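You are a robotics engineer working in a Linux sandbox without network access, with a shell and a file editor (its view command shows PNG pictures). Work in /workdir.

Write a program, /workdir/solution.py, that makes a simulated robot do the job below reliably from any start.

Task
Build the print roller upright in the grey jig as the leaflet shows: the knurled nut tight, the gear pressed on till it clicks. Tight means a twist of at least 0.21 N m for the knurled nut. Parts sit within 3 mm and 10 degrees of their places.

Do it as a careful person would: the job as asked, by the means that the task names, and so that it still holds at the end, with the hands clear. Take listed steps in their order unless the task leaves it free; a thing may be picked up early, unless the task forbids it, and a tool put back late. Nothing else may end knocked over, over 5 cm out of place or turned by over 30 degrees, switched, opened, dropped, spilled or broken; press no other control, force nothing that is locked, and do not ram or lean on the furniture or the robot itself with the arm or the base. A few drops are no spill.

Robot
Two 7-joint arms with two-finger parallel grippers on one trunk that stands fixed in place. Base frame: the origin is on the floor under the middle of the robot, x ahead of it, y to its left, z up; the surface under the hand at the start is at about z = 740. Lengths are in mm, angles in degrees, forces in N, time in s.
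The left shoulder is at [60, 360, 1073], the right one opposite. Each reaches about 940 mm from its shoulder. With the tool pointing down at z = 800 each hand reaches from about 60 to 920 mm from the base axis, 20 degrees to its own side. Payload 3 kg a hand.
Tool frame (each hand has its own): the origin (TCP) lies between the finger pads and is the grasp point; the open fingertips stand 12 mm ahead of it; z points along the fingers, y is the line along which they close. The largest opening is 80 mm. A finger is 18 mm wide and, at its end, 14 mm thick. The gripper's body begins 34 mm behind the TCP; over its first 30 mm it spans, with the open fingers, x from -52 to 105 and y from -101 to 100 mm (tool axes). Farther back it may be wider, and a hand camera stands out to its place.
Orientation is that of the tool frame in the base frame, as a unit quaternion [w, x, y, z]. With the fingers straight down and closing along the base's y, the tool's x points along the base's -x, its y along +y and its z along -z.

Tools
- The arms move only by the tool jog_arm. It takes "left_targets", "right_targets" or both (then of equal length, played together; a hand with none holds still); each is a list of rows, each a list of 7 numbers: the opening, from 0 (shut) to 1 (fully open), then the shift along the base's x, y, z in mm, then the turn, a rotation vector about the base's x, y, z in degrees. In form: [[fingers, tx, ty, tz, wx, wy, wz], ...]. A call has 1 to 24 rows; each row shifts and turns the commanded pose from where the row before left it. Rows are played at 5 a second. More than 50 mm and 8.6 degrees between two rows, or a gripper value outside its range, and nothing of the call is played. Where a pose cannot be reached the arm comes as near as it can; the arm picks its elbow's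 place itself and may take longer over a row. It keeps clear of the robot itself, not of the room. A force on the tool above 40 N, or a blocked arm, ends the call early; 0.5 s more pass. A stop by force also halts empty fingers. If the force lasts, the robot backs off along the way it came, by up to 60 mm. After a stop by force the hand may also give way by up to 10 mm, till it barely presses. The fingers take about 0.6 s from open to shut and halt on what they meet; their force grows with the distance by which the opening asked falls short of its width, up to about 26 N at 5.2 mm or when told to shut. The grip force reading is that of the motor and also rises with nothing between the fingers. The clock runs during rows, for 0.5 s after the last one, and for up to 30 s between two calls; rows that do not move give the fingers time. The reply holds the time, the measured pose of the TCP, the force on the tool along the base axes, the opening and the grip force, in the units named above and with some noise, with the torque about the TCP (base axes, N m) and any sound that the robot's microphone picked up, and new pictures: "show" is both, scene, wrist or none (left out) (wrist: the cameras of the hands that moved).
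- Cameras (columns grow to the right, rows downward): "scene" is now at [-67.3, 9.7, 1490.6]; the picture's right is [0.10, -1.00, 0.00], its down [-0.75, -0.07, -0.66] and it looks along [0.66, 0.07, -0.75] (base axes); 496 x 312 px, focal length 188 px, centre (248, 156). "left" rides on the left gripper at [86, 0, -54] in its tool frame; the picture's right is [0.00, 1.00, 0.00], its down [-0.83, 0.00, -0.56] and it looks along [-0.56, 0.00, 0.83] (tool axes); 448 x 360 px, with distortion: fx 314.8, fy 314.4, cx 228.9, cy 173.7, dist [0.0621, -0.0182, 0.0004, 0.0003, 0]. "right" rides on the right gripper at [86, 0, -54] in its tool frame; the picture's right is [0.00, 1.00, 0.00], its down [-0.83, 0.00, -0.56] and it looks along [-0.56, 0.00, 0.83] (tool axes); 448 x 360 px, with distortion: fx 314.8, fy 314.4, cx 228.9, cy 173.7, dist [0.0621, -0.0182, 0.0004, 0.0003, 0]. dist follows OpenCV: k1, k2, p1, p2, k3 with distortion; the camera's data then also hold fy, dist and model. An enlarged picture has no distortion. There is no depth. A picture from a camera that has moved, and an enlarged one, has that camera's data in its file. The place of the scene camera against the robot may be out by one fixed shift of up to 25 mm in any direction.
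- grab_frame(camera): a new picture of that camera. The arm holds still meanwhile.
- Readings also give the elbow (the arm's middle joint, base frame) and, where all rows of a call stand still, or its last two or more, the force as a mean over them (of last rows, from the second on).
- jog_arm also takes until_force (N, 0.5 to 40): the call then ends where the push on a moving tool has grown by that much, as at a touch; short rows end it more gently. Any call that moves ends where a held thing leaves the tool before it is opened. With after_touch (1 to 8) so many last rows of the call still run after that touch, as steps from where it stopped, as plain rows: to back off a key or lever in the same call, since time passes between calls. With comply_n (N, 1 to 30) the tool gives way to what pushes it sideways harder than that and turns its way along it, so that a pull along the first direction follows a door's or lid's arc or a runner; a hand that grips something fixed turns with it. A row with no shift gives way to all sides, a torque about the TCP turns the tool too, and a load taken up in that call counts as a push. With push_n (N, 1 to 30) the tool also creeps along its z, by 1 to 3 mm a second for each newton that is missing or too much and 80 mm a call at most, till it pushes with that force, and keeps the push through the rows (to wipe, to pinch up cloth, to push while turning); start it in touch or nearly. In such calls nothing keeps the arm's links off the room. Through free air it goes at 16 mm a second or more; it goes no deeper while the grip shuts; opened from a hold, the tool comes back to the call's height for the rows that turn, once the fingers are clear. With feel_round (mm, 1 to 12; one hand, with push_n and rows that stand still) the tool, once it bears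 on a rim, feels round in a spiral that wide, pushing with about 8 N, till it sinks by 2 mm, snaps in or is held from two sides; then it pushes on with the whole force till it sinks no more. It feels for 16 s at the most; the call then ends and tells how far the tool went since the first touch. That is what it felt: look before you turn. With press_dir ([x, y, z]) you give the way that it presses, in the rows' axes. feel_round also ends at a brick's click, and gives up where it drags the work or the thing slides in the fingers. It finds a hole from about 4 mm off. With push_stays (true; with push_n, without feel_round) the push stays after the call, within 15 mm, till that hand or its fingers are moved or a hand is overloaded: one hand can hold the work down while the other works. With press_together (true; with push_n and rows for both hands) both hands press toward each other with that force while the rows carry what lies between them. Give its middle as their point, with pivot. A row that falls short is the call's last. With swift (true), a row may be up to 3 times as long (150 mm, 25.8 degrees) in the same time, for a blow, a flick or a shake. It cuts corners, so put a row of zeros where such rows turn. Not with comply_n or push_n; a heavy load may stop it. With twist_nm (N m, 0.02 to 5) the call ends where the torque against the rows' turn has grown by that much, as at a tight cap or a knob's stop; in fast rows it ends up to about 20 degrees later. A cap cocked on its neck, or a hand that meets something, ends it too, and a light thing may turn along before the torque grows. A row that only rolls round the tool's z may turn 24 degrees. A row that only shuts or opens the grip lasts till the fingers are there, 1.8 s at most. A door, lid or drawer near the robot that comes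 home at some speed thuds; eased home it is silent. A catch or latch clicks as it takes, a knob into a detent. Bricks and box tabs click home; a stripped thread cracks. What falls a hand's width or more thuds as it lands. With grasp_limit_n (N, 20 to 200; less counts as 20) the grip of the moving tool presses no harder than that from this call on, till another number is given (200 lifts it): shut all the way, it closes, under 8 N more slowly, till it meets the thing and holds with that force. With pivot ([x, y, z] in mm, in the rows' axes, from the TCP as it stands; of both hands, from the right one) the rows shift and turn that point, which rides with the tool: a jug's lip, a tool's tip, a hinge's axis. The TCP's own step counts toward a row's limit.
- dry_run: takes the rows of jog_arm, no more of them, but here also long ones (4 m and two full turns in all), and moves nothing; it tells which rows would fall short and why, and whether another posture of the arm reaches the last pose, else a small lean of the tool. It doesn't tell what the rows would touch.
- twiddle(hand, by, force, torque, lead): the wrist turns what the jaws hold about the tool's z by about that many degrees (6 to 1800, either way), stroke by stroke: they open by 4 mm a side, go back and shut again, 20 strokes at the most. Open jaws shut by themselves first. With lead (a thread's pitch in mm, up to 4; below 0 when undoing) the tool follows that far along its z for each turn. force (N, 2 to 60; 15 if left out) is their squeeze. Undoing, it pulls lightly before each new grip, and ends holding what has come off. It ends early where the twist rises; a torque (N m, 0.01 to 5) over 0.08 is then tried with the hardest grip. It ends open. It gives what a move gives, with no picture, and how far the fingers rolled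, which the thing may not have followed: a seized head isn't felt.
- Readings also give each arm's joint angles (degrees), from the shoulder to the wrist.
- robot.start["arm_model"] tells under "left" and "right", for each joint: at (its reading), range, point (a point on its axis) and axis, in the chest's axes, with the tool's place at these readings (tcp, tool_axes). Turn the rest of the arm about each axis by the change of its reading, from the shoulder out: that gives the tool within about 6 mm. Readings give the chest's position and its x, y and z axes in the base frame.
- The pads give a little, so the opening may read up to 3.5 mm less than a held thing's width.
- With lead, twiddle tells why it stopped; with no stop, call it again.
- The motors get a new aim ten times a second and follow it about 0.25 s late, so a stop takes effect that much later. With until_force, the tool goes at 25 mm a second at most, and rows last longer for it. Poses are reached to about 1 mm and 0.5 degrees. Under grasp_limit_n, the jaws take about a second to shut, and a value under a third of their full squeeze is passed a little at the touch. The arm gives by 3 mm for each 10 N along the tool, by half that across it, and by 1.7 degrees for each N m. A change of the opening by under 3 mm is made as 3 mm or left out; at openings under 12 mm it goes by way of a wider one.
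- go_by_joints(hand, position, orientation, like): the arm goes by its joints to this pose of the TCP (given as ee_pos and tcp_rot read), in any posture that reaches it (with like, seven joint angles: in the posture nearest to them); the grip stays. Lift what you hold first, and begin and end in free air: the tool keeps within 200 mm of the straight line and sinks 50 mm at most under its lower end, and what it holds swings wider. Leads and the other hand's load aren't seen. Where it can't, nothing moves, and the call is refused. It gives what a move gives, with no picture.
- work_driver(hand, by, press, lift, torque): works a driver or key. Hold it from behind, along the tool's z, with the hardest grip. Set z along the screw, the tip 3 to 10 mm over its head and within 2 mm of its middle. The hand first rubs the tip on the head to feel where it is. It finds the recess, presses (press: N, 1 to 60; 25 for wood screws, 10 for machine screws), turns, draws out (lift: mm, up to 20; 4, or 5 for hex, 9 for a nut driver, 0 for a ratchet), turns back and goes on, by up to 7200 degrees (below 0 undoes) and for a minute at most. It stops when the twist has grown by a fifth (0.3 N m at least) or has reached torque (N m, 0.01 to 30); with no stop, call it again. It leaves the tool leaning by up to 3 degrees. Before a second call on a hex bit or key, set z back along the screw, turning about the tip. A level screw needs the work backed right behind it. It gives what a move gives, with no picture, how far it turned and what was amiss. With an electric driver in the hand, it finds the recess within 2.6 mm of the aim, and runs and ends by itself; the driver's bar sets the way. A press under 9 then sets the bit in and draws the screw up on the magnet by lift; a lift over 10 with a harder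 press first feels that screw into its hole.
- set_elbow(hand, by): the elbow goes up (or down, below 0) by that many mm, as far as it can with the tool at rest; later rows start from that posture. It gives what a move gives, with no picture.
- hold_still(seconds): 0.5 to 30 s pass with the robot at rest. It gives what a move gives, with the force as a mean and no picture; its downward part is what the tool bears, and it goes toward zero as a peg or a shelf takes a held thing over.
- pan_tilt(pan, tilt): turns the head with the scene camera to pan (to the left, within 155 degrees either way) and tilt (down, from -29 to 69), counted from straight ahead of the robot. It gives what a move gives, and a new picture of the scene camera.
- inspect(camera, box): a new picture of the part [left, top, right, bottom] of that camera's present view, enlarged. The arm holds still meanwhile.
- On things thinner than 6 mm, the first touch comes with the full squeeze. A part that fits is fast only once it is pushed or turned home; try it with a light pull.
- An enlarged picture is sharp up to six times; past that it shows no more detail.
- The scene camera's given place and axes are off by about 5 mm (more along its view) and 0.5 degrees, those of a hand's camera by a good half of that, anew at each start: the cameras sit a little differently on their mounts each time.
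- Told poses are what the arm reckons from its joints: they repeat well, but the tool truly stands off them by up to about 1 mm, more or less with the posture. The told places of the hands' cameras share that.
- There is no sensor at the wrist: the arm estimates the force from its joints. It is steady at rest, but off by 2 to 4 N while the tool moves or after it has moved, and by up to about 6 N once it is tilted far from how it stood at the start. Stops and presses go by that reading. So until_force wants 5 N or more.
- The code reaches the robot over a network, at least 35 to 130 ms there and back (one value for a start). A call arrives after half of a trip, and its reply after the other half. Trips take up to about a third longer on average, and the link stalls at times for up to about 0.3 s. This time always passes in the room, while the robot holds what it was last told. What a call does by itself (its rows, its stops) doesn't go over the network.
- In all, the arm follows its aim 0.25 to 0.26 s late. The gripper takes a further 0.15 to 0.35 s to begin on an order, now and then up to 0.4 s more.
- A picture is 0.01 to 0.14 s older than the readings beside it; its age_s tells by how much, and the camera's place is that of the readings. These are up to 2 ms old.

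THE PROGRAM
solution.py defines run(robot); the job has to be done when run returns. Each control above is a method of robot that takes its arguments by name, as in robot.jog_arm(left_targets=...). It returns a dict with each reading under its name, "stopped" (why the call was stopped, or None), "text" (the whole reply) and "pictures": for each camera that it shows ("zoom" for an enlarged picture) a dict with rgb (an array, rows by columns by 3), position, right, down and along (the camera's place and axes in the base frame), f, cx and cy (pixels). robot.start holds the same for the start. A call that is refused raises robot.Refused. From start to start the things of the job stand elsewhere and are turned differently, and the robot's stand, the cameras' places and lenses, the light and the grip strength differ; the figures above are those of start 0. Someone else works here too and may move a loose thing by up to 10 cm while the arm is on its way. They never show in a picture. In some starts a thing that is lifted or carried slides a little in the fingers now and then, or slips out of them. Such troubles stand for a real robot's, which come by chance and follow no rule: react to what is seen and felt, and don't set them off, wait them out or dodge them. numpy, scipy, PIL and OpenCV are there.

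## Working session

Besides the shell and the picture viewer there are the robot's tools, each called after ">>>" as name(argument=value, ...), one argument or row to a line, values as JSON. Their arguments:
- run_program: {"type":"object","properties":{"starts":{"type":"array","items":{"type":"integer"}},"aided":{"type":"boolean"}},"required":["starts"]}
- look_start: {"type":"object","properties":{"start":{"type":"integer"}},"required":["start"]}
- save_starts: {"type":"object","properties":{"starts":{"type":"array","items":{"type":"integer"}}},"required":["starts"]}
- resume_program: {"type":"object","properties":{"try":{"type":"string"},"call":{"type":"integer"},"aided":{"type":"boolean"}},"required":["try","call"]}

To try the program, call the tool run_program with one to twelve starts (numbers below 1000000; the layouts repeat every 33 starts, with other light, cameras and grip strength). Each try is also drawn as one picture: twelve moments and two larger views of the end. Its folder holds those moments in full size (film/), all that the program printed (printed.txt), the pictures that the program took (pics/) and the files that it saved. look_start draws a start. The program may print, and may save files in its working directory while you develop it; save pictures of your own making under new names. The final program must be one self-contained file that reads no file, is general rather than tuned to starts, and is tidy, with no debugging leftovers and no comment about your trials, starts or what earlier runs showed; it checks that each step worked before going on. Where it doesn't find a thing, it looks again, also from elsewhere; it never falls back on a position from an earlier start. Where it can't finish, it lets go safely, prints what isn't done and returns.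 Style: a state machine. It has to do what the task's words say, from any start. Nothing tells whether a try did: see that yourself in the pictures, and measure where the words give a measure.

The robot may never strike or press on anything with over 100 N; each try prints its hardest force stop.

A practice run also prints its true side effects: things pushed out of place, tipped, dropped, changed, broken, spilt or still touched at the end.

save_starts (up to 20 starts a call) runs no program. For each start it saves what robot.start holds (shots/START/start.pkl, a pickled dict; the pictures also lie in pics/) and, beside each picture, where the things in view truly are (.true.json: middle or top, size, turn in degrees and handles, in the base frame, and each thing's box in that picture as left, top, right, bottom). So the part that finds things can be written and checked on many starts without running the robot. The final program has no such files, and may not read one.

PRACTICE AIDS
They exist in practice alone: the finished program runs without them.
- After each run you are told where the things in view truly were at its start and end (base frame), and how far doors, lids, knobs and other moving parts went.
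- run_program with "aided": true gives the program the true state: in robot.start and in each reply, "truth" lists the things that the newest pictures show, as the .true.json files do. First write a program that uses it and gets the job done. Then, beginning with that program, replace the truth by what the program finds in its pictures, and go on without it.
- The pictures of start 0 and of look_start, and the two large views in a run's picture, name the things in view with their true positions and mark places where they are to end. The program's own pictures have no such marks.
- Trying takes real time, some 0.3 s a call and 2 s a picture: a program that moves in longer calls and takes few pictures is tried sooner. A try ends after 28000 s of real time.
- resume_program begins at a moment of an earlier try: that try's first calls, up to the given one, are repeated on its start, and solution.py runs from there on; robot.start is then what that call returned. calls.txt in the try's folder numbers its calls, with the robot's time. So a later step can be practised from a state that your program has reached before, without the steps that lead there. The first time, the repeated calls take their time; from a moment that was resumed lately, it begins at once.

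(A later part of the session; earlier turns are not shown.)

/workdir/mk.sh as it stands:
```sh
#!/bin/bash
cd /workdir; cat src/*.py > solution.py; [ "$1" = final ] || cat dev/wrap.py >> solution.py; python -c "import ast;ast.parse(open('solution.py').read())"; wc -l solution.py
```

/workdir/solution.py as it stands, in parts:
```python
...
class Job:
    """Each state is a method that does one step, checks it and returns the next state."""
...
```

>>> run_program(
  starts=[597,598,599,600,601,602,603,604,605,620,617,622],
)

```text
start 597: the program ran to its end; ended at 990 s after 422 calls; force stops 0; side effects: none; picture: runs/072_start597/film.png
truly, at the start (base frame, mm): square spindle middle [713.0, 270.0, 769.0], turned 0.0 degrees; bearer disc middle [439.0, 68.0, 744.0], turned -96.0 degrees; red print ring middle [437.0, -15.0, 750.0], turned 177.0 degrees; white spacer middle [632.0, 205.0, 744.0], turned 13.0 degrees; blue print ring middle [349.0, -120.0, 750.0], turned 152.0 degrees; white spacer middle [507.0, 116.0, 744.0], turned 169.0 degrees; red print ring middle [797.0, 62.0, 750.0], turned 168.0 degrees; white spacer middle [554.0, 272.0, 744.0], turned -121.0 degrees; blue print ring middle [812.0, 204.0, 750.0], turned -20.0 degrees; bearer disc middle [635.0, 121.0, 744.0], turned 117.0 degrees; knurled nut middle [554.0, 32.0, 746.0], turned 133.0 degrees; black drive gear middle [402.0, 184.0, 745.0], turned -81.0 degrees; leaflet middle [770.0, 421.0, 873.0], turned -1.0 degrees
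truly, at the end (base frame, mm): square spindle middle [715.0, 135.0, 840.0], turned 0.0 degrees; bearer disc middle [715.0, 135.0, 895.0], turned -94.0 degrees; red print ring middle [715.0, 134.0, 794.0], turned 179.0 degrees; blue print ring middle [715.0, 135.0, 881.0], turned 87.0 degrees; red print ring middle [715.0, 135.0, 852.0], turned 178.0 degrees; blue print ring middle [715.0, 135.0, 823.0], turned -1.0 degrees; bearer disc middle [715.0, 134.0, 780.0], turned 180.0 degrees; knurled nut middle [715.0, 135.0, 905.0], turned 99.0 degrees; black drive gear middle [715.0, 135.0, 921.0], turned 70.0 degrees
pick: the blue ring slipped out of the fingers
recover: the left arm was stopped: stopped in row 1 (left hand): the held thing left the tool; the commanded pose is now the measured one
pick: the bearer disc slipped out of the fingers
The print roller is built.

start 598: the program ran to its end; ended at 841 s after 353 calls; force stops 0; side effects: none; picture: runs/072_start598/film.png
truly, at the start (base frame, mm): square spindle middle [713.0, 320.0, 769.0], turned 0.0 degrees; bearer disc middle [489.0, 127.0, 744.0], turned 69.0 degrees; red print ring middle [384.0, 183.0, 750.0], turned -166.0 degrees; white spacer middle [314.0, 168.0, 744.0], turned 158.0 degrees; blue print ring middle [607.0, 243.0, 750.0], turned -23.0 degrees; white spacer middle [355.0, 256.0, 744.0], turned -36.0 degrees; red print ring middle [733.0, 55.0, 750.0], turned -104.0 degrees; white spacer middle [833.0, 230.0, 744.0], turned 29.0 degrees; blue print ring middle [649.0, -2.0, 750.0], turned -39.0 degrees; bearer disc middle [503.0, 23.0, 744.0], turned -111.0 degrees; knurled nut middle [610.0, 125.0, 746.0], turned 102.0 degrees; black drive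 gear middle [484.0, 243.0, 745.0], turned 110.0 degrees; leaflet middle [664.0, 457.0, 873.0], turned 1.0 degrees
truly, at the end (base frame, mm): square spindle middle [715.0, 185.0, 840.0], turned 0.0 degrees; bearer disc middle [715.0, 185.0, 780.0], turned 90.0 degrees; red print ring middle [715.0, 185.0, 852.0], turned 179.0 degrees; blue print ring middle [715.0, 185.0, 881.0], turned 88.0 degrees; red print ring middle [715.0, 185.0, 794.0], turned -90.0 degrees; blue print ring middle [715.0, 186.0, 823.0], turned 1.0 degrees; bearer disc middle [715.0, 185.0, 895.0], turned -92.0 degrees; knurled nut middle [715.0, 185.0, 905.0], turned 88.0 degrees; black drive gear middle [715.0, 185.0, 921.0], turned 107.0 degrees; leaflet middle [664.0, 457.0, 873.0], turned 1.0 degrees
The print roller is built.

start 599: the program ran to its end; ended at 1116 s after 462 calls; force stops 0; side effects: none; picture: runs/072_start599/film.png
truly, at the start (base frame, mm): square spindle middle [763.0, 270.0, 769.0], turned 0.0 degrees; bearer disc middle [726.0, 48.0, 744.0], turned -86.0 degrees; red print ring middle [766.0, -38.0, 750.0], turned 11.0 degrees; white spacer middle [495.0, 206.0, 744.0], turned 24.0 degrees; blue print ring middle [641.0, 103.0, 750.0], turned -15.0 degrees; white spacer middle [632.0, 269.0, 744.0], turned 95.0 degrees; red print ring middle [885.0, 171.0, 750.0], turned -100.0 degrees; white spacer middle [811.0, 37.0, 744.0], turned -85.0 degrees; blue print ring middle [882.0, 50.0, 750.0], turned 65.0 degrees; bearer disc middle [677.0, -51.0, 744.0], turned -174.0 degrees; knurled nut middle [402.0, 210.0, 746.0], turned -70.0 degrees; black drive gear middle [477.0, -93.0, 745.0], turned -43.0 degrees; leaflet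 middle [759.0, 410.0, 873.0], turned -2.0 degrees
truly, at the end (base frame, mm): square spindle middle [765.0, 135.0, 840.0], turned 0.0 degrees; bearer disc middle [766.0, 135.0, 780.0], turned -90.0 degrees; red print ring middle [765.0, 135.0, 852.0], turned -91.0 degrees; blue print ring middle [765.0, 135.0, 881.0], turned 178.0 degrees; red print ring middle [765.0, 135.0, 794.0], turned -90.0 degrees; blue print ring middle [765.0, 135.0, 823.0], turned 90.0 degrees; bearer disc middle [765.0, 135.0, 895.0], turned -3.0 degrees; knurled nut middle [765.0, 135.0, 905.0], turned 75.0 degrees; black drive gear middle [765.0, 135.0, 921.0], turned 106.0 degrees
pick: the fingers closed to 0 mm, not on the bearer disc
mount: the bearer disc slipped out of the fingers
The bearer disc isn't on the roller.
The print roller is built.

start 600: the program ran to its end; ended at 488 s after 147 calls; force stops 0; side effects: none; picture: runs/072_start600/film.png
truly, at the start (base frame, mm): square spindle middle [713.0, 320.0, 769.0], turned 0.0 degrees; bearer disc middle [326.0, -29.0, 744.0], turned 166.0 degrees; red print ring middle [519.0, 116.0, 750.0], turned 150.0 degrees; white spacer middle [478.0, 409.0, 744.0], turned 60.0 degrees; blue print ring middle [418.0, 57.0, 750.0], turned -48.0 degrees; white spacer middle [666.0, 36.0, 744.0], turned 1.0 degrees; red print ring middle [943.0, 306.0, 750.0], turned -111.0 degrees; white spacer middle [834.0, 188.0, 744.0], turned -11.0 degrees; blue print ring middle [825.0, 109.0, 750.0], turned 138.0 degrees; bearer disc middle [389.0, 173.0, 744.0], turned -85.0 degrees; knurled nut middle [748.0, 6.0, 746.0], turned 12.0 degrees; black drive gear middle [625.0, 257.0, 745.0], turned 108.0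 degrees; feed table middle [937.0, 133.0, 757.0], turned 0.0 degrees; yellow delivery plate middle [937.0, 225.0, 758.0], turned 0.0 degrees
truly, at the end (base frame, mm): square spindle middle [713.0, 320.0, 769.0], turned 0.0 degrees; bearer disc middle [326.0, -29.0, 744.0], turned 166.0 degrees; red print ring middle [519.0, 116.0, 750.0], turned 150.0 degrees; white spacer middle [478.0, 409.0, 744.0], turned 60.0 degrees; blue print ring middle [418.0, 57.0, 750.0], turned -48.0 degrees; white spacer middle [666.0, 36.0, 744.0], turned 1.0 degrees; red print ring middle [945.0, 304.0, 750.0], turned -111.0 degrees; white spacer middle [501.0, 245.0, 744.0], turned 50.0 degrees; blue print ring middle [602.0, -81.0, 750.0], turned 138.0 degrees; bearer disc middle [389.0, 173.0, 744.0], turned -85.0 degrees; knurled nut middle [748.0, 6.0, 746.0], turned 12.0 degrees; black drive gear middle [625.0, 257.0, 745.0], turned 108.0 degrees
slide: the fingertip doesn't get down to the red ring
slide: the fingertip doesn't get down to the red ring
slide: the fingertip doesn't get down to the red ring
slide: the fingertip doesn't get down to the red ring
slide: the fingertip doesn't get down to the red ring
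slide: the fingertip doesn't get down to the red ring
slide: the fingertip doesn't get down to the red ring
slide: the fingertip doesn't get down to the red ring
Not done: spindle, bearer disc, red ring, white spacer, blue ring, white spacer, red ring, white spacer, blue ring, bearer disc, knurled nut, gear

start 601: the program ran to its end; ended at 986 s after 427 calls; force stops 0; side effects: none; picture: runs/072_start601/film.png
truly, at the start (base frame, mm): square spindle middle [713.0, 270.0, 769.0], turned 0.0 degrees; bearer disc middle [745.0, 207.0, 744.0], turned -148.0 degrees; red print ring middle [365.0, 26.0, 750.0], turned -124.0 degrees; white spacer middle [450.0, 58.0, 744.0], turned -98.0 degrees; blue print ring middle [506.0, 214.0, 750.0], turned -171.0 degrees; white spacer middle [626.0, -75.0, 744.0], turned -108.0 degrees; red print ring middle [831.0, 197.0, 750.0], turned -84.0 degrees; white spacer middle [784.0, 1.0, 744.0], turned -18.0 degrees; blue print ring middle [595.0, 148.0, 750.0], turned -128.0 degrees; bearer disc middle [610.0, 65.0, 744.0], turned 87.0 degrees; knurled nut middle [593.0, 222.0, 746.0], turned -26.0 degrees; black drive gear middle [389.0, 319.0, 745.0], turned -52.0 degrees; leaflet middle [697.0, 419.0, 873.0], turned -2.0 degrees
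truly, at the end (base frame, mm): square spindle middle [715.0, 135.0, 840.0], turned 1.0 degrees; bearer disc middle [715.0, 135.0, 895.0], turned 89.0 degrees; red print ring middle [715.0, 135.0, 794.0], turned -89.0 degrees; blue print ring middle [715.0, 135.0, 823.0], turned -179.0 degrees; red print ring middle [715.0, 135.0, 852.0], turned -90.0 degrees; blue print ring middle [715.0, 135.0, 881.0], turned -90.0 degrees; bearer disc middle [715.0, 135.0, 780.0], turned 91.0 degrees; knurled nut middle [715.0, 135.0, 905.0], turned -65.0 degrees; black drive gear middle [715.0, 135.0, 921.0], turned 125.0 degrees; leaflet middle [697.0, 419.0, 873.0], turned -2.0 degrees
pick: the knurled nut slipped out of the fingers
pick: the knurled nut slipped out of the fingers
The print roller is built.

start 602: the program ran to its end; ended at 926 s after 373 calls; force stops 0; side effects: none; picture: runs/072_start602/film.png
truly, at the start (base frame, mm): square spindle middle [763.0, 270.0, 769.0], turned 0.0 degrees; bearer disc middle [735.0, -65.0, 744.0], turned -75.0 degrees; red print ring middle [375.0, -106.0, 750.0], turned 57.0 degrees; white spacer middle [615.0, 249.0, 744.0], turned -179.0 degrees; blue print ring middle [354.0, 105.0, 750.0], turned -49.0 degrees; white spacer middle [510.0, 308.0, 744.0], turned -100.0 degrees; red print ring middle [625.0, 80.0, 750.0], turned -107.0 degrees; white spacer middle [885.0, 71.0, 744.0], turned -172.0 degrees; blue print ring middle [595.0, -47.0, 750.0], turned 104.0 degrees; bearer disc middle [462.0, -80.0, 744.0], turned -16.0 degrees; knurled nut middle [669.0, 270.0, 746.0], turned -68.0 degrees; black drive gear middle [499.0, 137.0, 745.0], turned -64.0 degrees; leaflet middle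 [817.0, 425.0, 873.0], turned 2.0 degrees
truly, at the end (base frame, mm): square spindle middle [765.0, 135.0, 840.0], turned 1.0 degrees; bearer disc middle [765.0, 135.0, 780.0], turned -90.0 degrees; red print ring middle [765.0, 135.0, 852.0], turned 88.0 degrees; blue print ring middle [765.0, 134.0, 823.0], turned -1.0 degrees; red print ring middle [765.0, 135.0, 794.0], turned -91.0 degrees; blue print ring middle [765.0, 135.0, 881.0], turned 177.0 degrees; bearer disc middle [765.0, 135.0, 895.0], turned -3.0 degrees; knurled nut middle [765.0, 135.0, 905.0], turned 95.0 degrees; black drive gear middle [765.0, 135.0, 921.0], turned 124.0 degrees
The print roller is built.

start 603: the program ran to its end; ended at 902 s after 390 calls; force stops 0; side effects: none; picture: runs/072_start603/film.png
truly, at the start (base frame, mm): square spindle middle [713.0, 320.0, 769.0], turned 0.0 degrees; bearer disc middle [528.0, -8.0, 744.0], turned 132.0 degrees; red print ring middle [289.0, 154.0, 750.0], turned 114.0 degrees; white spacer middle [538.0, 246.0, 744.0], turned 54.0 degrees; blue print ring middle [628.0, 33.0, 750.0], turned -66.0 degrees; white spacer middle [817.0, 290.0, 744.0], turned 73.0 degrees; red print ring middle [565.0, 169.0, 750.0], turned 136.0 degrees; white spacer middle [818.0, 153.0, 744.0], turned -19.0 degrees; blue print ring middle [721.0, 71.0, 750.0], turned 91.0 degrees; bearer disc middle [418.0, 159.0, 744.0], turned -96.0 degrees; knurled nut middle [467.0, 403.0, 746.0], turned -60.0 degrees; black drive gear middle [433.0, 273.0, 745.0], turned 139.0 degrees; leaflet middle [776.0, 463.0, 873.0], turned 1.0 degrees
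truly, at the end (base frame, mm): square spindle middle [715.0, 185.0, 840.0], turned 2.0 degrees; bearer disc middle [715.0, 185.0, 895.0], turned 88.0 degrees; red print ring middle [715.0, 185.0, 794.0], turned 92.0 degrees; blue print ring middle [715.0, 185.0, 823.0], turned -89.0 degrees; red print ring middle [715.0, 185.0, 852.0], turned -179.0 degrees; blue print ring middle [715.0, 185.0, 881.0], turned 89.0 degrees; bearer disc middle [715.0, 185.0, 780.0], turned -88.0 degrees; knurled nut middle [715.0, 185.0, 905.0], turned -147.0 degrees; black drive gear middle [715.0, 185.0, 921.0], turned 124.0 degrees
The print roller is built.

start 604: the program ran to its end; ended at 882 s after 372 calls; force stops 0; side effects: none; picture: runs/072_start604/film.png
truly, at the start (base frame, mm): square spindle middle [713.0, 320.0, 769.0], turned 0.0 degrees; bearer disc middle [451.0, 214.0, 744.0], turned 45.0 degrees; red print ring middle [376.0, -52.0, 750.0], turned 141.0 degrees; white spacer middle [623.0, 154.0, 744.0], turned 91.0 degrees; blue print ring middle [307.0, 172.0, 750.0], turned 107.0 degrees; white spacer middle [799.0, 119.0, 744.0], turned 178.0 degrees; red print ring middle [789.0, 1.0, 750.0], turned 7.0 degrees; white spacer middle [623.0, 233.0, 744.0], turned 161.0 degrees; blue print ring middle [604.0, 42.0, 750.0], turned 75.0 degrees; bearer disc middle [545.0, 288.0, 744.0], turned 78.0 degrees; knurled nut middle [527.0, 196.0, 746.0], turned -49.0 degrees; black drive gear middle [398.0, 311.0, 745.0], turned -133.0 degrees; leaflet middle [750.0, 473.0, 873.0], turned -1.0 degrees
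truly, at the end (base frame, mm): square spindle middle [715.0, 185.0, 840.0], turned 1.0 degrees; bearer disc middle [715.0, 185.0, 780.0], turned 91.0 degrees; red print ring middle [715.0, 185.0, 794.0], turned 91.0 degrees; blue print ring middle [715.0, 185.0, 881.0], turned 88.0 degrees; red print ring middle [715.0, 185.0, 852.0], turned 89.0 degrees; blue print ring middle [715.0, 185.0, 823.0], turned 90.0 degrees; bearer disc middle [715.0, 185.0, 895.0], turned -2.0 degrees; knurled nut middle [715.0, 185.0, 905.0], turned -74.0 degrees; black drive gear middle [715.0, 185.0, 921.0], turned -1.0 degrees
The print roller is built.

start 605: the program ran to its end; ended at 962 s after 417 calls; force stops 0; side effects: none; picture: runs/072_start605/film.png
truly, at the start (base frame, mm): square spindle middle [763.0, 370.0, 769.0], turned 0.0 degrees; bearer disc middle [407.0, 160.0, 744.0], turned -39.0 degrees; red print ring middle [482.0, 437.0, 750.0], turned -128.0 degrees; white spacer middle [484.0, -52.0, 744.0], turned -29.0 degrees; blue print ring middle [651.0, 219.0, 750.0], turned 1.0 degrees; white spacer middle [717.0, 65.0, 744.0], turned -178.0 degrees; red print ring middle [792.0, 95.0, 750.0], turned -28.0 degrees; white spacer middle [886.0, 272.0, 744.0], turned 74.0 degrees; blue print ring middle [617.0, 57.0, 750.0], turned 5.0 degrees; bearer disc middle [660.0, 296.0, 744.0], turned 0.0 degrees; knurled nut middle [471.0, 320.0, 746.0], turned 101.0 degrees; black drive gear middle [342.0, 394.0, 745.0], turned -99.0 degrees; leaflet middle [830.0, 527.0, 873.0], turned 1.0 degrees
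truly, at the end (base frame, mm): square spindle middle [765.0, 235.0, 840.0], turned -2.0 degrees; bearer disc middle [765.0, 235.0, 780.0], turned -1.0 degrees; red print ring middle [765.0, 235.0, 852.0], turned -94.0 degrees; blue print ring middle [765.0, 235.0, 881.0], turned -5.0 degrees; red print ring middle [765.0, 235.0, 794.0], turned -2.0 degrees; blue print ring middle [765.0, 235.0, 823.0], turned -3.0 degrees; bearer disc middle [765.0, 235.0, 895.0], turned 174.0 degrees; knurled nut middle [765.0, 235.0, 905.0], turned -157.0 degrees; black drive gear middle [765.0, 235.0, 921.0], turned 17.0 degrees
pick: the fingers closed to 0 mm, not on the knurled nut
The print roller is built.

start 620: the program ran to its end; ended at 1031 s after 417 calls; force stops 0; side effects: none; picture: runs/072_start620/film.png
truly, at the start (base frame, mm): square spindle middle [763.0, 270.0, 769.0], turned 0.0 degrees; bearer disc middle [619.0, 62.0, 744.0], turned 9.0 degrees; red print ring middle [502.0, 206.0, 750.0], turned -123.0 degrees; white spacer middle [622.0, -50.0, 744.0], turned 34.0 degrees; blue print ring middle [485.0, -89.0, 750.0], turned -117.0 degrees; white spacer middle [425.0, 307.0, 744.0], turned 134.0 degrees; red print ring middle [816.0, 29.0, 750.0], turned -27.0 degrees; white spacer middle [935.0, 276.0, 744.0], turned 85.0 degrees; blue print ring middle [600.0, 164.0, 750.0], turned 106.0 degrees; bearer disc middle [694.0, 211.0, 744.0], turned 174.0 degrees; knurled nut middle [484.0, 118.0, 746.0], turned -82.0 degrees; black drive gear middle [398.0, 17.0, 745.0], turned 151.0 degrees; leaflet middle [765.0, 429.0, 873.0], turned 0.0 degrees
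truly, at the end (base frame, mm): square spindle middle [765.0, 135.0, 840.0], turned 1.0 degrees; bearer disc middle [765.0, 135.0, 780.0], turned -89.0 degrees; red print ring middle [765.0, 135.0, 852.0], turned -91.0 degrees; blue print ring middle [765.0, 135.0, 823.0], turned -89.0 degrees; red print ring middle [765.0, 135.0, 794.0], turned 0.0 degrees; blue print ring middle [765.0, 135.0, 881.0], turned 88.0 degrees; bearer disc middle [765.0, 135.0, 895.0], turned -2.0 degrees; knurled nut middle [765.0, 135.0, 905.0], turned 75.0 degrees; black drive gear middle [765.0, 135.0, 921.0], turned -20.0 degrees
mount: the white spacer slipped out of the fingers
The print roller is built.

start 617: the program ran to its end; ended at 878 s after 371 calls; force stops 0; side effects: none; picture: runs/072_start617/film.png
truly, at the start (base frame, mm): square spindle middle [713.0, 320.0, 769.0], turned 0.0 degrees; bearer disc middle [484.0, 415.0, 744.0], turned 108.0 degrees; red print ring middle [560.0, 117.0, 750.0], turned -103.0 degrees; white spacer middle [529.0, 236.0, 744.0], turned 42.0 degrees; blue print ring middle [459.0, 33.0, 750.0], turned -1.0 degrees; white spacer middle [327.0, 197.0, 744.0], turned -55.0 degrees; red print ring middle [719.0, 29.0, 750.0], turned -135.0 degrees; white spacer middle [827.0, 262.0, 744.0], turned -31.0 degrees; blue print ring middle [613.0, -32.0, 750.0], turned 74.0 degrees; bearer disc middle [639.0, 239.0, 744.0], turned 160.0 degrees; knurled nut middle [404.0, 227.0, 746.0], turned -119.0 degrees; black drive gear middle [305.0, 16.0, 745.0], turned -114.0 degrees; feed table middle [937.0, 133.0, 757.0], turned 0.0 degrees
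truly, at the end (base frame, mm): square spindle middle [715.0, 185.0, 840.0], turned 1.0 degrees; bearer disc middle [715.0, 185.0, 895.0], turned 89.0 degrees; red print ring middle [715.0, 185.0, 794.0], turned -88.0 degrees; blue print ring middle [715.0, 185.0, 823.0], turned 1.0 degrees; red print ring middle [715.0, 185.0, 852.0], turned -90.0 degrees; blue print ring middle [715.0, 185.0, 881.0], turned 89.0 degrees; bearer disc middle [715.0, 185.0, 780.0], turned -89.0 degrees; knurled nut middle [715.0, 185.0, 905.0], turned 26.0 degrees; black drive gear middle [715.0, 185.0, 921.0], turned -127.0 degrees
The print roller is built.

start 622: the program ran to its end; ended at 896 s after 389 calls; force stops 0; side effects: none; picture: runs/072_start622/film.png
truly, at the start (base frame, mm): square spindle middle [713.0, 320.0, 769.0], turned 0.0 degrees; bearer disc middle [597.0, 225.0, 744.0], turned 18.0 degrees; red print ring middle [559.0, 137.0, 750.0], turned -67.0 degrees; white spacer middle [292.0, 211.0, 744.0], turned -91.0 degrees; blue print ring middle [714.0, -17.0, 750.0], turned -3.0 degrees; white spacer middle [384.0, 19.0, 744.0], turned -68.0 degrees; red print ring middle [823.0, 177.0, 750.0], turned -126.0 degrees; white spacer middle [831.0, 100.0, 744.0], turned 176.0 degrees; blue print ring middle [553.0, -13.0, 750.0], turned -158.0 degrees; bearer disc middle [423.0, 113.0, 744.0], turned -148.0 degrees; knurled nut middle [796.0, -12.0, 746.0], turned -51.0 degrees; black drive gear middle [532.0, 366.0, 745.0], turned 141.0 degrees; leaflet middle [812.0, 461.0, 873.0], turned 3.0 degrees
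truly, at the end (base frame, mm): square spindle middle [715.0, 185.0, 840.0], turned 0.0 degrees; bearer disc middle [715.0, 185.0, 895.0], turned 85.0 degrees; red print ring middle [715.0, 185.0, 852.0], turned -93.0 degrees; blue print ring middle [715.0, 185.0, 881.0], turned 86.0 degrees; red print ring middle [715.0, 185.0, 794.0], turned -91.0 degrees; blue print ring middle [715.0, 184.0, 823.0], turned 178.0 degrees; bearer disc middle [715.0, 185.0, 780.0], turned 177.0 degrees; knurled nut middle [715.0, 185.0, 905.0], turned -124.0 degrees; black drive gear middle [715.0, 185.0, 921.0], turned 52.0 degrees
pick: the fingers closed to 0 mm, not on the red ring
The print roller is built.
```

```bash
cd /workdir && ./mk.sh; cat >> solution.py <<'E'
_ch=Job.choose
Job.choose=lambda self: None if self.bench.built>=1 else _ch(self)
Job.MOST_REPEATS=2
E
```

```text
1519 solution.py
```

>>> run_program(
  starts=[600],
  aided=true,
)

```text
start 600: the program ran to its end; ended at 348 s after 125 calls; force stops 0; side effects: none; picture: runs/073_start600/film.png
truly, at the start (base frame, mm): square spindle middle [713.0, 320.0, 769.0], turned 0.0 degrees; bearer disc middle [326.0, -29.0, 744.0], turned 166.0 degrees; red print ring middle [519.0, 116.0, 750.0], turned 150.0 degrees; white spacer middle [478.0, 409.0, 744.0], turned 60.0 degrees; blue print ring middle [418.0, 57.0, 750.0], turned -48.0 degrees; white spacer middle [666.0, 36.0, 744.0], turned 1.0 degrees; red print ring middle [943.0, 306.0, 750.0], turned -111.0 degrees; white spacer middle [834.0, 188.0, 744.0], turned -11.0 degrees; blue print ring middle [825.0, 109.0, 750.0], turned 138.0 degrees; bearer disc middle [389.0, 173.0, 744.0], turned -85.0 degrees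; knurled nut middle [748.0, 6.0, 746.0], turned 12.0 degrees; black drive gear middle [625.0, 257.0, 745.0], turned 108.0 degrees; feed table middle [937.0, 133.0, 757.0], turned 0.0 degrees; yellow delivery plate middle [937.0, 225.0, 758.0], turned 0.0 degrees
truly, at the end (base frame, mm): square spindle middle [715.0, 185.0, 840.0], turned 0.0 degrees; bearer disc middle [326.0, -29.0, 744.0], turned 166.0 degrees; red print ring middle [519.0, 116.0, 750.0], turned 150.0 degrees; white spacer middle [478.0, 409.0, 744.0], turned 60.0 degrees; blue print ring middle [418.0, 57.0, 750.0], turned -48.0 degrees; white spacer middle [666.0, 36.0, 744.0], turned 1.0 degrees; red print ring middle [349.0, 295.0, 750.0], turned 39.0 degrees; white spacer middle [502.0, 245.0, 744.0], turned 49.0 degrees; blue print ring middle [601.0, -81.0, 750.0], turned 138.0 degrees; bearer disc middle [389.0, 173.0, 744.0], turned -85.0 degrees; knurled nut middle [748.0, 6.0, 746.0], turned 12.0 degrees; black drive gear middle [625.0, 257.0, 745.0], turned 108.0 degrees; feed table middle [937.0, 133.0, 757.0], turned 0.0 degrees; yellow delivery plate middle [937.0, 225.0, 758.0], turned 0.0 degrees; leaflet middle [759.0, 475.0, 873.0], turned -2.0 degrees
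slide: the fingertip doesn't get down to the red ring
Not done: bearer disc, red ring, white spacer, blue ring, white spacer, red ring, white spacer, blue ring, bearer disc, knurled nut, gear
```

```bash
cd /workdir && ./mk.sh final; grep -E "socket" runs/073_start600/log.txt | cut -c1-200; sed -n "/'slide'/,\$p" runs/073_start600/log.txt | cut -c1-210 | head -44
```

```text
1447 solution.py
32 70s socket [716.2 185.4 770. ] az0.1 up[ 0.   0.  57.3] 0.97 [ 83.6   1.2 -49.4]
61 171s choose 0 read_print ('red ring', 'left', 'slide', -14.3, '[897.5 337.9 776.5] az40.0 up[ 24.   30.5 -42.2]') 12 12.6
62 187s     travel left 2 [918.4 302.3 949.6] [   5   54    0   61  -15   36 -149] [-1  0  2  0 -2  0  0] 0.1
64 188s    fallen read_print red ring 0.81 flat 1.0 [943.9 308.1 755.9] az-20.9 up[ 3.5  2.9 57.1] fern 0.07 0.13 true [943.0, 306.0, 750.0] yaw -21.0 tilt 0
65 194s     travel left 2 [838.4 203.  950.7] [ 13  50   0  61 -11  62  63] [ 0  0 -1  0  0  0  0] 0.2
67 196s    fallen read_print red ring 0.89 flat 1.0 [943.2 306.  755.9] az-20.9 up[-0.4  0.2 57.3] fern 0.75 0.50 true [943.0, 306.0, 750.0] yaw -21.0 tilt 0
67 196s choose 0 approach ('red ring', 'left', 'slide', -14.3, '[897.5 337.9 776.5] az40.0 up[ 24.   30.5 -42.2]') 12 13.0
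68 214s     travel left 2 [897.8 337.8 845.8] [  8  63  -4  58 -49  44 -96] [0 0 0 0 0 0 0] 0.2
72 219s   approach slide 1.0 [944.3 307.2 750. ] az-21.0 up[ 0.   0.  57.3] true [943.0, 306.0, 750.0] yaw -21.0 tilt 0
74 227s     jog_arm {'until_force': 6} {'stopped': 'stopped in row 14 (left hand): touch'} [898.9, 335.8, 783.0] [-0.3, 0.0, 2.5] [-0.48, -0.04, -0.18]
75 228s     jog_arm {'until_force': 6} {'stopped': 'stopped in row 4 (left hand): touch'} [898.4, 335.3, 782.8] [-0.6, -2.8, 2.9] [-0.3, 0.04, -0.07]
75 228s     feel 6.4 [898.4 335.3 782.8]
77 231s choose 0 approach ('red ring', 'left', 'slide', -15.3, '[915.8 321.3 771.9] az40.0 up[ 29.4  24.6 -42.6]') 12 13.0
78 245s     travel left 2 [915.5 321.5 842. ] [  7  66  -3  57 -49  36 -98] [ 0  0  0  0 -1  0  0] 0.1
82 250s   approach slide 1.0 [945.  307.1 750. ] az-20.5 up[ 0.   0.  57.3] true [944.0, 305.0, 750.0] yaw -21.0 tilt 0
84 257s     jog_arm {'until_force': 6} {'stopped': 'stopped in row 15 (left hand): touch'} [917.7, 320.8, 778.0] [-1.5, -1.3, 2.2] [-0.24, -0.08, 0.01]
85 259s     jog_arm {'until_force': 6} {'stopped': 'stopped in row 5 (left hand): touch'} [916.6, 321.0, 777.9] [-1.6, -0.5, 2.2] [-0.26, -0.11, -0.02]
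85 259s     feel 6.0 [916.6 321.  777.9]
91 270s choose 0 approach ('red ring', 'left', 'set aside', -6.3, '[848.4 281.2 756.4] az0.0 up[ 14.8  -0.  -55.3]') 12 3.8
92 277s     travel left 2 [848.5 281.  826.3] [   4   55    2   74   -5   35 -171] [0 0 1 0 0 0 0] 0.1
96 283s   approach pick 0.97 [848.5 282.4 750. ] az-20.3 up[ 0.   0.  57.3] true [849.0, 280.0, 750.0] yaw -21.0 tilt 0
97 286s     feel 0.6 [848.5 282.6 757. ]
98 288s     grip 51.0 [-1.6  0.3  6.7]
100 294s     travel left 2 [351.2 294.7 828.4] [  8  -2   5 164  -7  32  -9] [ 2  0 -2  0  0  0  0] 0.2
101 299s     feel 1.8 [351.  294.8 756.1]
104 304s choose 0 approach ('spindle', 'left', 'mount', -10.6, '[712.1 321.6 771. ] az0.4 up[ -0.1  12.4 -55.9]') 12 2.5
105 311s     travel left 2 [712.1 321.8 841. ] [   6   36    0  101  -17   44 -161] [0 0 0 0 0 0 0] 0.2
109 316s   approach pick 0.93 [712.  322.6 769. ] az0.2 up[ 0.   0.  57.3] true [713.0, 320.0, 769.0] yaw 0.0 tilt 90
110 320s     feel 1.6 [712.7 322.  769.5]
111 321s     grip 13.9 [ 0.2 -0.5  0.8]
114 329s     travel left 3 [715.5 185.5 879.8] [  40   37  -19  120 -153   63    0] [0 0 0 0 0 0 0] 0.3
115 332s     travel right 2 [716.6   5.4 999.8] [ 10  36  19  83  14  52 -73] [0 0 0 0 0 0 0] 0.1
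118 336s     travel right 2 [ 380.  -560.1 1100.3] [-30 -31  -1 145   0  66 -31] [ 1  0 -1  0  0  0  0] 0.1
118 336s   spindle True [0.95, 0.56] [-0.3 -0.   1.9] [-2.6 -0.5 -1.8] [713.7 186.  877.2] az174.2 up[-57.3  -0.1  -0.4] true [712.0, 182.0, 880.0] yaw 0.0 tilt 1
120 340s     feel 1.0 [718.8 185.5 842.3]
123 347s     travel left 2 [716.1 165.6 964.9] [ 24  41   2  74 -37  85 -53] [0 0 1 0 0 0 0] 0.2
125 348s   inspect 1 [716.8 186.8 778.4] az0.1 up[ 0.   0.  57.3] 0.79
```

```bash
cd /workdir && ls src dev && wc -l src/*.py && grep -n "def slide" -A60 src/g_job.py
```

```text
dev:
a.png
b.png
c_find_old.py
cal1.py
cal2.py
cal3.py
cal4.py
cal5.py
cal6.py
cal7.py
d1.py
d2.py
d3.py
d4.py
d5.py
d6.py
d7.py
d8.py
d9.py
ds.py
dv.py
e1.py
e2.py
fern.py
fit0.py
g_job_v1.py
kin.py
leaf0.png
lf0.py
lf1.py
lf2.py
lg.sh
lib0.py
lib1.py
m0.npy
m0.png
m1.png
m2.png
mont.py
mounts.pkl
o0.txt
o1.txt
odd.py
off.py
reach.py
shifts.pkl
sm.py
solution_047.py
src_039
src_059
src_066
src_069
src_072
src_old
stitch.py
sub.py
sus0.pkl
sus5.pkl
t1.py
t10.py
t11.py
t12.py
t13.py
t14.py
t2.out
t2.py
t3.py
t4.py
t5.py
t6.py
t7.py
t8.py
t9.py
tab.py
wrap.py
x1.py
x2.py
x_drop.py
x_exp.py
x_fern.py
x_nut.py
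x_side.py
x_stage.py

src:
a_base.py
b_view.py
c_find.py
d_things.py
e_body.py
f_arm.py
g_job.py
   74 src/a_base.py
  157 src/b_view.py
   15 src/c_find.py
  323 src/d_things.py
  108 src/e_body.py
  183 src/f_arm.py
  587 src/g_job.py
 1447 total
403:    def slide(self):
404-        """Draws a part that can't be grasped toward the robot, with a fingertip on it."""
405-        arm, thing, tool = self.arm, self.plan.thing, self.plan.tool
406-        if arm.feel(tool, force=6, pace=1.5) > 6:
407-            raise Trouble(f"the fingertip doesn't get down to the {thing.kind.name}")
408-        pull = best_pull(thing, tool, arm.opening, self.bench.solids([thing]), slack=1.5)
409-        arm.glide(shifted(tool, pull), pace=4)
410-        thing.frame = shifted(thing.frame, pull)
411-        arm.rise(arm.tool[2, 3] + HOVER)
412-        arm.set_fingers(OPEN)
413-        self.bench.notice(arm.look())
414-        if norm(pull) < 10:
415-            raise Trouble(f"the {thing.kind.name} is hemmed in")
416-        return self.choose
417-
418-    def pick(self):
419-        plan, arm = self.plan, self.arm
420-        if arm.feel(plan.tool) > 3.5:
421-            raise Trouble(f"the fingers don't get down beside the {plan.thing.kind.name}")
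422-        self.bench.things.remove(plan.thing)
423-        arm.grip(squared(plan.thing, plan.tool))
424-        arm.glide(shifted(plan.tool, Z * HOVER), pace=12)
425-        return self.mount if plan.purpose == "mount" else self.set_aside
426-
427-    def set_aside(self):
428-        """Sets a part down on a free place, or the spindle back where it lay."""
429-        arm, kind = self.arm, self.arm.load.kind
430-        tool = self.plan.tool if kind is SPINDLE else self.free_place()
431-        self.go(arm, shifted(tool, Z * HOVER))
432-        if arm.feel(tool) > 12:
433-            raise Trouble(f"something lies where the {kind.name} was to go")
434-        thing = Thing(kind, tool @ arm.load.frame)
435-        thing.frame[2, 3] = TABLE + thing.depth
436-        self.bench.things.append(self.plan.thing if kind is SPINDLE else thing)
437-        arm.set_fingers(opening_for(kind))
438-        arm.rise(tool[2, 3] + HOVER)
439-        arm.set_fingers(OPEN)
440-        return self.choose
441-
442-    def mount(self):
443-        """Lowers the spindle into its socket or a part onto the spindle, feeling around where it meets a rim."""
444-        arm, kind, tip = self.left, self.left.load.kind, self.bench.jig[2, 3] + TIP
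445-        seat = self.bench.seat(self.bench.built)
446-        free = -FOOT if kind is SPINDLE else tip + kind.height - seat[2, 3]
447-        # It is lowered to `aim` mm over its seat, and is on its way home once it is within `enough`.
448-        aim, enough = {SPINDLE: (0, 5), NUT: (6, 14.5), GEAR: (0, 6)}.get(kind, (1.5, 6))
449-        arm.heard = ""
450-        for x, y, yaw in self.FEELING:
451-            self.go(arm, shifted(seat, Z * (free + 20)) @ inv(arm.load.frame))
452-            if not (self.measure_spindle() if kind is SPINDLE else self.measure_load()):
453-                raise Trouble(f"the {kind.name} doesn't sit well in the fingers")
454-            tool = shifted(yawed(seat, yaw) @ inv(arm.load.frame), (x, y, 0))
455-            barred = 0 if kind is SPINDLE else max(tip - 95 - tool[2, 3], 0)        # by the camera's bracket
456-            arm.glide(shifted(tool, Z * (free + 6)))
457-            if aim + arm.feel(shifted(tool, Z * (aim + barred))) < enough:
458-                break
459-            arm.rise(tool[2, 3] + free + 20)
460-        else:
461-            raise Trouble(f"the {kind.name} doesn't go on")
462-        arm.set_fingers(OPEN)
463-        if kind is SPINDLE:
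```

```bash
cd /workdir && cat src/a_base.py src/f_arm.py
```

```text
"""Builds the print roller upright in its jig: spindle, discs, rings and spacers, knurled nut, drive gear."""
import itertools
from dataclasses import dataclass
from functools import cache

import cv2
import numpy as np
from numpy.linalg import inv, norm
from scipy.optimize import least_squares
from scipy.spatial.transform import Rotation

TABLE = 740.0
X, Y, Z = np.eye(3)


# ---------------------------------------------------------------- geometry (mm and degrees; frames are 4 x 4)

def turn(axis, degrees=1.0):
    """Rotation matrix for the rotation vector axis * degrees."""
    return Rotation.from_rotvec(np.multiply(axis, degrees), degrees=True).as_matrix()


def pose(place=(0, 0, 0), axes=np.eye(3)):
    frame = np.zeros(np.shape(place)[:-1] + (4, 4))
    frame[..., :3, :3], frame[..., :3, 3], frame[..., 3, 3] = axes, place, 1
    return frame


def shifted(frame, by):
    """The frame moved along the base's axes."""
    return pose(by) @ frame


def yawed(frame, degrees):
    """The frame turned about the vertical through its origin."""
    return pose(frame[:3, 3], turn(Z, degrees) @ frame[:3, :3])


def nudged(frame, by):
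    """The frame moved along (by[:3]) and turned about (by[3:]) its own axes."""
    by = np.asarray(by, float)
    return frame @ pose(by[..., :3], turn(by[..., 3:]))


def step_between(start, end):
    """The shift and the rotation vector, in the base's axes, that lead from one frame to another."""
    spin = Rotation.from_matrix(end[..., :3, :3] @ np.swapaxes(start[..., :3, :3], -1, -2))
    return np.concatenate([end[..., :3, 3] - start[..., :3, 3], spin.as_rotvec(degrees=True)], axis=-1)


def apply(frames, points):
    """Points given in a frame, or in each of several frames, in the base's axes."""
    moved = np.reshape(points, (-1, 3)) @ np.swapaxes(frames[..., :3, :3], -1, -2) + frames[..., None, :3, 3]
    return moved.reshape(frames.shape[:-2] + np.shape(points))


def unit(vectors):
    return vectors / np.maximum(norm(vectors, axis=-1, keepdims=True), 1e-9)


def wrap(degrees, period=360.0):
    return (degrees + period / 2) % period - period / 2


def heading(vector):
    return np.degrees(np.arctan2(vector[1], vector[0]))


def span(reach, step):
    return np.arange(-reach, reach + 1e-6, step)


def grid(*axes):
    return np.stack(np.meshgrid(*axes, indexing="ij"), axis=-1).reshape(-1, len(axes))


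# ---------------------------------------------------------------- an arm at work

OPEN = 80           # the widest opening
HOVER = 70          # how far over a grasp the hand arrives and leaves
MARGIN = 12         # kept from everything while travelling


class Trouble(Exception):
    """A step did not work."""


class Arm:
    def __init__(self, robot, side, rest):
        self.robot, self.side, self.rest = robot, side, rest
        chest = pose(robot.start["chest position"], np.transpose(robot.start["chest axes"]))
        self.chain = Chain(robot.start["arm_model"][side], chest)
        self.picture = robot.start["pictures"][side]
        self.mount = true_mount(self.picture)       # the camera's frame on the tool, once it is known
        self.opening = OPEN
        self.load = None        # the held thing, with its frame on the tool
        self.heard = ""
        self.read(robot.start)

    def read(self, reply):
        """Takes the readings from a reply, and notices when the load is gone."""
        w, *xyz = reply[f"{self.side}_tcp_rot"]
        self.tool = pose(reply[f"{self.side}_ee_pos"], Rotation.from_quat([*xyz, w]).as_matrix())
        self.posture = np.array(reply[f"{self.side}_joint angles"], float)
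        self.width = reply[f"{self.side}_width"]
        self.heard += str(reply.get("heard") or "")
        if self.load and ("left the tool" in (reply["stopped"] or "") or self.width < self.load.kind.width - 6):
            name, self.load = self.load.kind.name, None
            raise Trouble(f"the {name} slipped out of the fingers")
        return reply

    # seeing

    def camera(self):
        return self.tool @ (CAMERA_MOUNT if self.mount is None else self.mount)

    def look(self):
        self.read(self.robot.hold_still(seconds=0.7))
        self.picture = self.robot.grab_frame(camera=self.side)["pictures"][self.side]
        if self.mount is None and self.opening == OPEN:
            self.mount = true_mount(self.picture)
        return View(self.picture, self.camera())

    def look_closely(self, place, radius):
        """An enlarged view of what lies around a place."""
        self.read(self.robot.hold_still(seconds=0.7))
        view = View(self.picture, self.camera())
        half = radius * view.focal[0] / view.depth(place) * view.size / view.size[1]
        corners = (view.project(place) + [-half, half]).clip(0, view.size)
        reply = self.robot.inspect(camera=self.side, box=[int(value) for value in corners.flat])
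        return View(reply["pictures"]["zoom"], self.camera())

    # moving

    def jog(self, steps, **options):
        """Plays steps as rows. Returns whether a touch that was asked for ended them."""
        rows = np.insert(np.asarray(steps, float), 0, self.opening / OPEN, axis=1)
        for some in np.array_split(rows, -(-len(rows) // 24)):
            stopped = self.read(self.robot.jog_arm(**{f"{self.side}_targets": some.tolist()}, **options))["stopped"]
            if stopped and not options:
                raise Trouble(f"the {self.side} arm was stopped: {stopped}")
            if stopped:
                return True
        return False

    def glide(self, goal, pace=20, **options):
        """Goes straight to a frame, by `pace` mm a row. Returns whether a touch ended the move."""
        step = step_between(self.tool, goal)
        count = 1 + int(max(norm(step[:3]) / pace, norm(step[3:]) / 4))
        return self.jog(np.tile(step / count, (count, 1)), **options)

    def feel(self, goal, force=8, pace=3.5):
        """Goes gently toward a frame until it touches something. Returns by how many mm it fell short."""
        short = np.inf
        while True:         # a touch counts once it is felt twice at the same place
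            touched = self.glide(goal, pace, until_force=force)
            short, before = norm(step_between(self.tool, goal)[:3]), short
            if not touched or short < 2.5 or short > before - 1.5:
                return short

    def rise(self, height):
        if self.tool[2, 3] < height:
            self.glide(shifted(self.tool, Z * (height - self.tool[2, 3])))

    def set_fingers(self, opening):
        self.opening, self.load = opening, None
        self.jog(np.zeros((4, 6)))

    def grip(self, thing):
        self.set_fingers(0)
        if not -4.5 < self.width - thing.kind.width < 6:
            raise Trouble(f"the fingers closed to {self.width:.0f} mm, not on the {thing.kind.name}")
        frame = inv(self.tool) @ thing.frame
        square_to_pads = turn(unit(np.cross(Y, frame[:3, 2])), np.degrees(np.arcsin(frame[1, 2])))
        self.load = Thing(thing.kind, pose(frame[:3, 3], square_to_pads @ frame[:3, :3]))

    # planning

    def solids(self):
        """The arm as an obstacle for the other one."""
        balls = [*self.chain.links(self.posture[None])[0], (*apply(self.tool, -110 * Z), 130)]
        return [placed(pose(centre), [drum(2 * radius, -radius, radius)])[0] for *centre, radius in balls]

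    def rate(self, tools, opening, solids, lift=HOVER):
        """How well the hand can come down by `lift` to each of some frames: 0 with ease, -inf not at all."""
        room = np.min([gaps(solids, padded(shifted(tools, Z * lift * share), hand_points(opening))).min(1)
                       for share in (0, 0.3, 0.65, 1)], axis=0)
        marks, free = np.full(len(tools), -np.inf), np.flatnonzero(room > 0)
        high = self.chain.postures(shifted(tools[free], Z * lift))
        free, high = free[reached(high)], high[reached(high)]
        low = self.chain.solve(tools[free], high, high_elbow=False)
        free, ends = free[reached(low)], np.stack([high, low])[:, reached(low)]
        slack = np.minimum(ends - self.chain.low, self.chain.high - ends).min((0, 2))
        elbow, wrist = ends[..., [3, 5]].min(0).T
        elbow_room = np.min([gaps(solids, self.chain.links(end)).min(1) for end in ends], axis=0)
        wants = (np.array([[8], [25], [50], [20], [15]]) - [room[free], elbow_room, elbow, wrist, slack]).clip(0)
        marks[free] = np.where(elbow_room > MARGIN, [-0.2, -0.02, -0.02, -0.02, -0.04] @ wants ** 2, -np.inf)
        return marks

    def room(self, postures, solids):
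        """How far the arm and its load are from the nearest solid in each posture."""
        points = [hand_points(self.load.kind.width if self.load else self.opening)]
        for frame, half, rounding in self.load.solids if self.load else ():
            corner = half + [rounding, rounding, 0]
            points.append(padded(frame, shell(-corner, corner, 2)))
        hand = padded(self.chain.forward(postures)[0], np.concatenate(points))
        return gaps(solids, np.concatenate([hand, self.chain.links(postures)], axis=1)).min(1)

    def route(self, goal, solids):
        """Postures from here to the goal between which the joints can go straight, clear of the solids."""
        end = self.chain.postures(goal[None])[0]
        if not reached(end):
            raise Trouble(f"the {self.side} hand can't reach its goal")
        nodes = []
        for frame, posture in ((self.tool, self.posture), (goal, end)):
            inward = unit((self.chain.points[0] - frame[:3, 3]) * [1, 1, 0])
            detours = grid((0, 80, 160, 250), (0, 70, 180), (0, 120))[1:] @ [Z, inward, -Y]
            vias = self.chain.solve(shifted(frame, detours), np.tile(posture, (len(detours), 1)))
            vias = np.vstack([posture, vias[reached(vias)]])
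            nodes.append([tuple(posture), *map(tuple, vias[self.room(vias, solids) > MARGIN])])

        @cache
        def clear(start, stop):
            postures = np.linspace(start, stop, 2 + int(abs(np.subtract(stop, start)).max()))
            room, places = self.room(postures, solids), self.chain.forward(postures)[0][:, :3, 3]
            swing = norm(places - np.linspace(places[0], places[-1], len(places)), axis=1).max()
            dip = places[[0, -1], 2].min() - places[:, 2].min()
            needed = np.linspace(*room[[0, -1]].clip(max=MARGIN), len(room)) - 2
            return swing < 180 and dip < 40 and (room > needed).all()

        routes = [(nodes[0][0], first, second, nodes[1][0]) for first, second in itertools.product(*nodes)]
        for route in sorted(routes, key=lambda route: norm(np.diff(route, axis=0)[:, :6], axis=1).sum()):
            if all(map(clear, route, route[1:])):
                return np.array(list(dict.fromkeys(route)))
        raise Trouble(f"the {self.side} hand finds no clear way")

    def swing(self, posture):
        """Goes to a posture by the joints; in two halves if the robot finds no way for the whole."""
        tool = self.chain.forward(posture[None])[0][0]
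        *xyz, w = Rotation.from_matrix(tool[:3, :3]).as_quat()
        if abs(posture - self.posture).max() < 4:       # too little for go_by_joints
            return self.glide(tool)
        try:
            reply = self.read(self.robot.go_by_joints(hand=self.side, position=tool[:3, 3].tolist(),
                                                      orientation=[w, *xyz], like=posture.tolist()))
        except self.robot.Refused:
            if abs(posture - self.posture).max() < 40:
                raise
            self.swing((self.posture + posture) / 2)
            return self.swing(posture)
        if reply["stopped"] or norm(step_between(self.tool, tool)) > 8:
            raise Trouble(f"the {self.side} arm didn't get to its goal: {reply['stopped']}")

    def travel(self, goal, solids):
        """Goes to a frame on a planned way."""
        for posture in self.route(goal, solids)[1:]:
            self.swing(posture)
```

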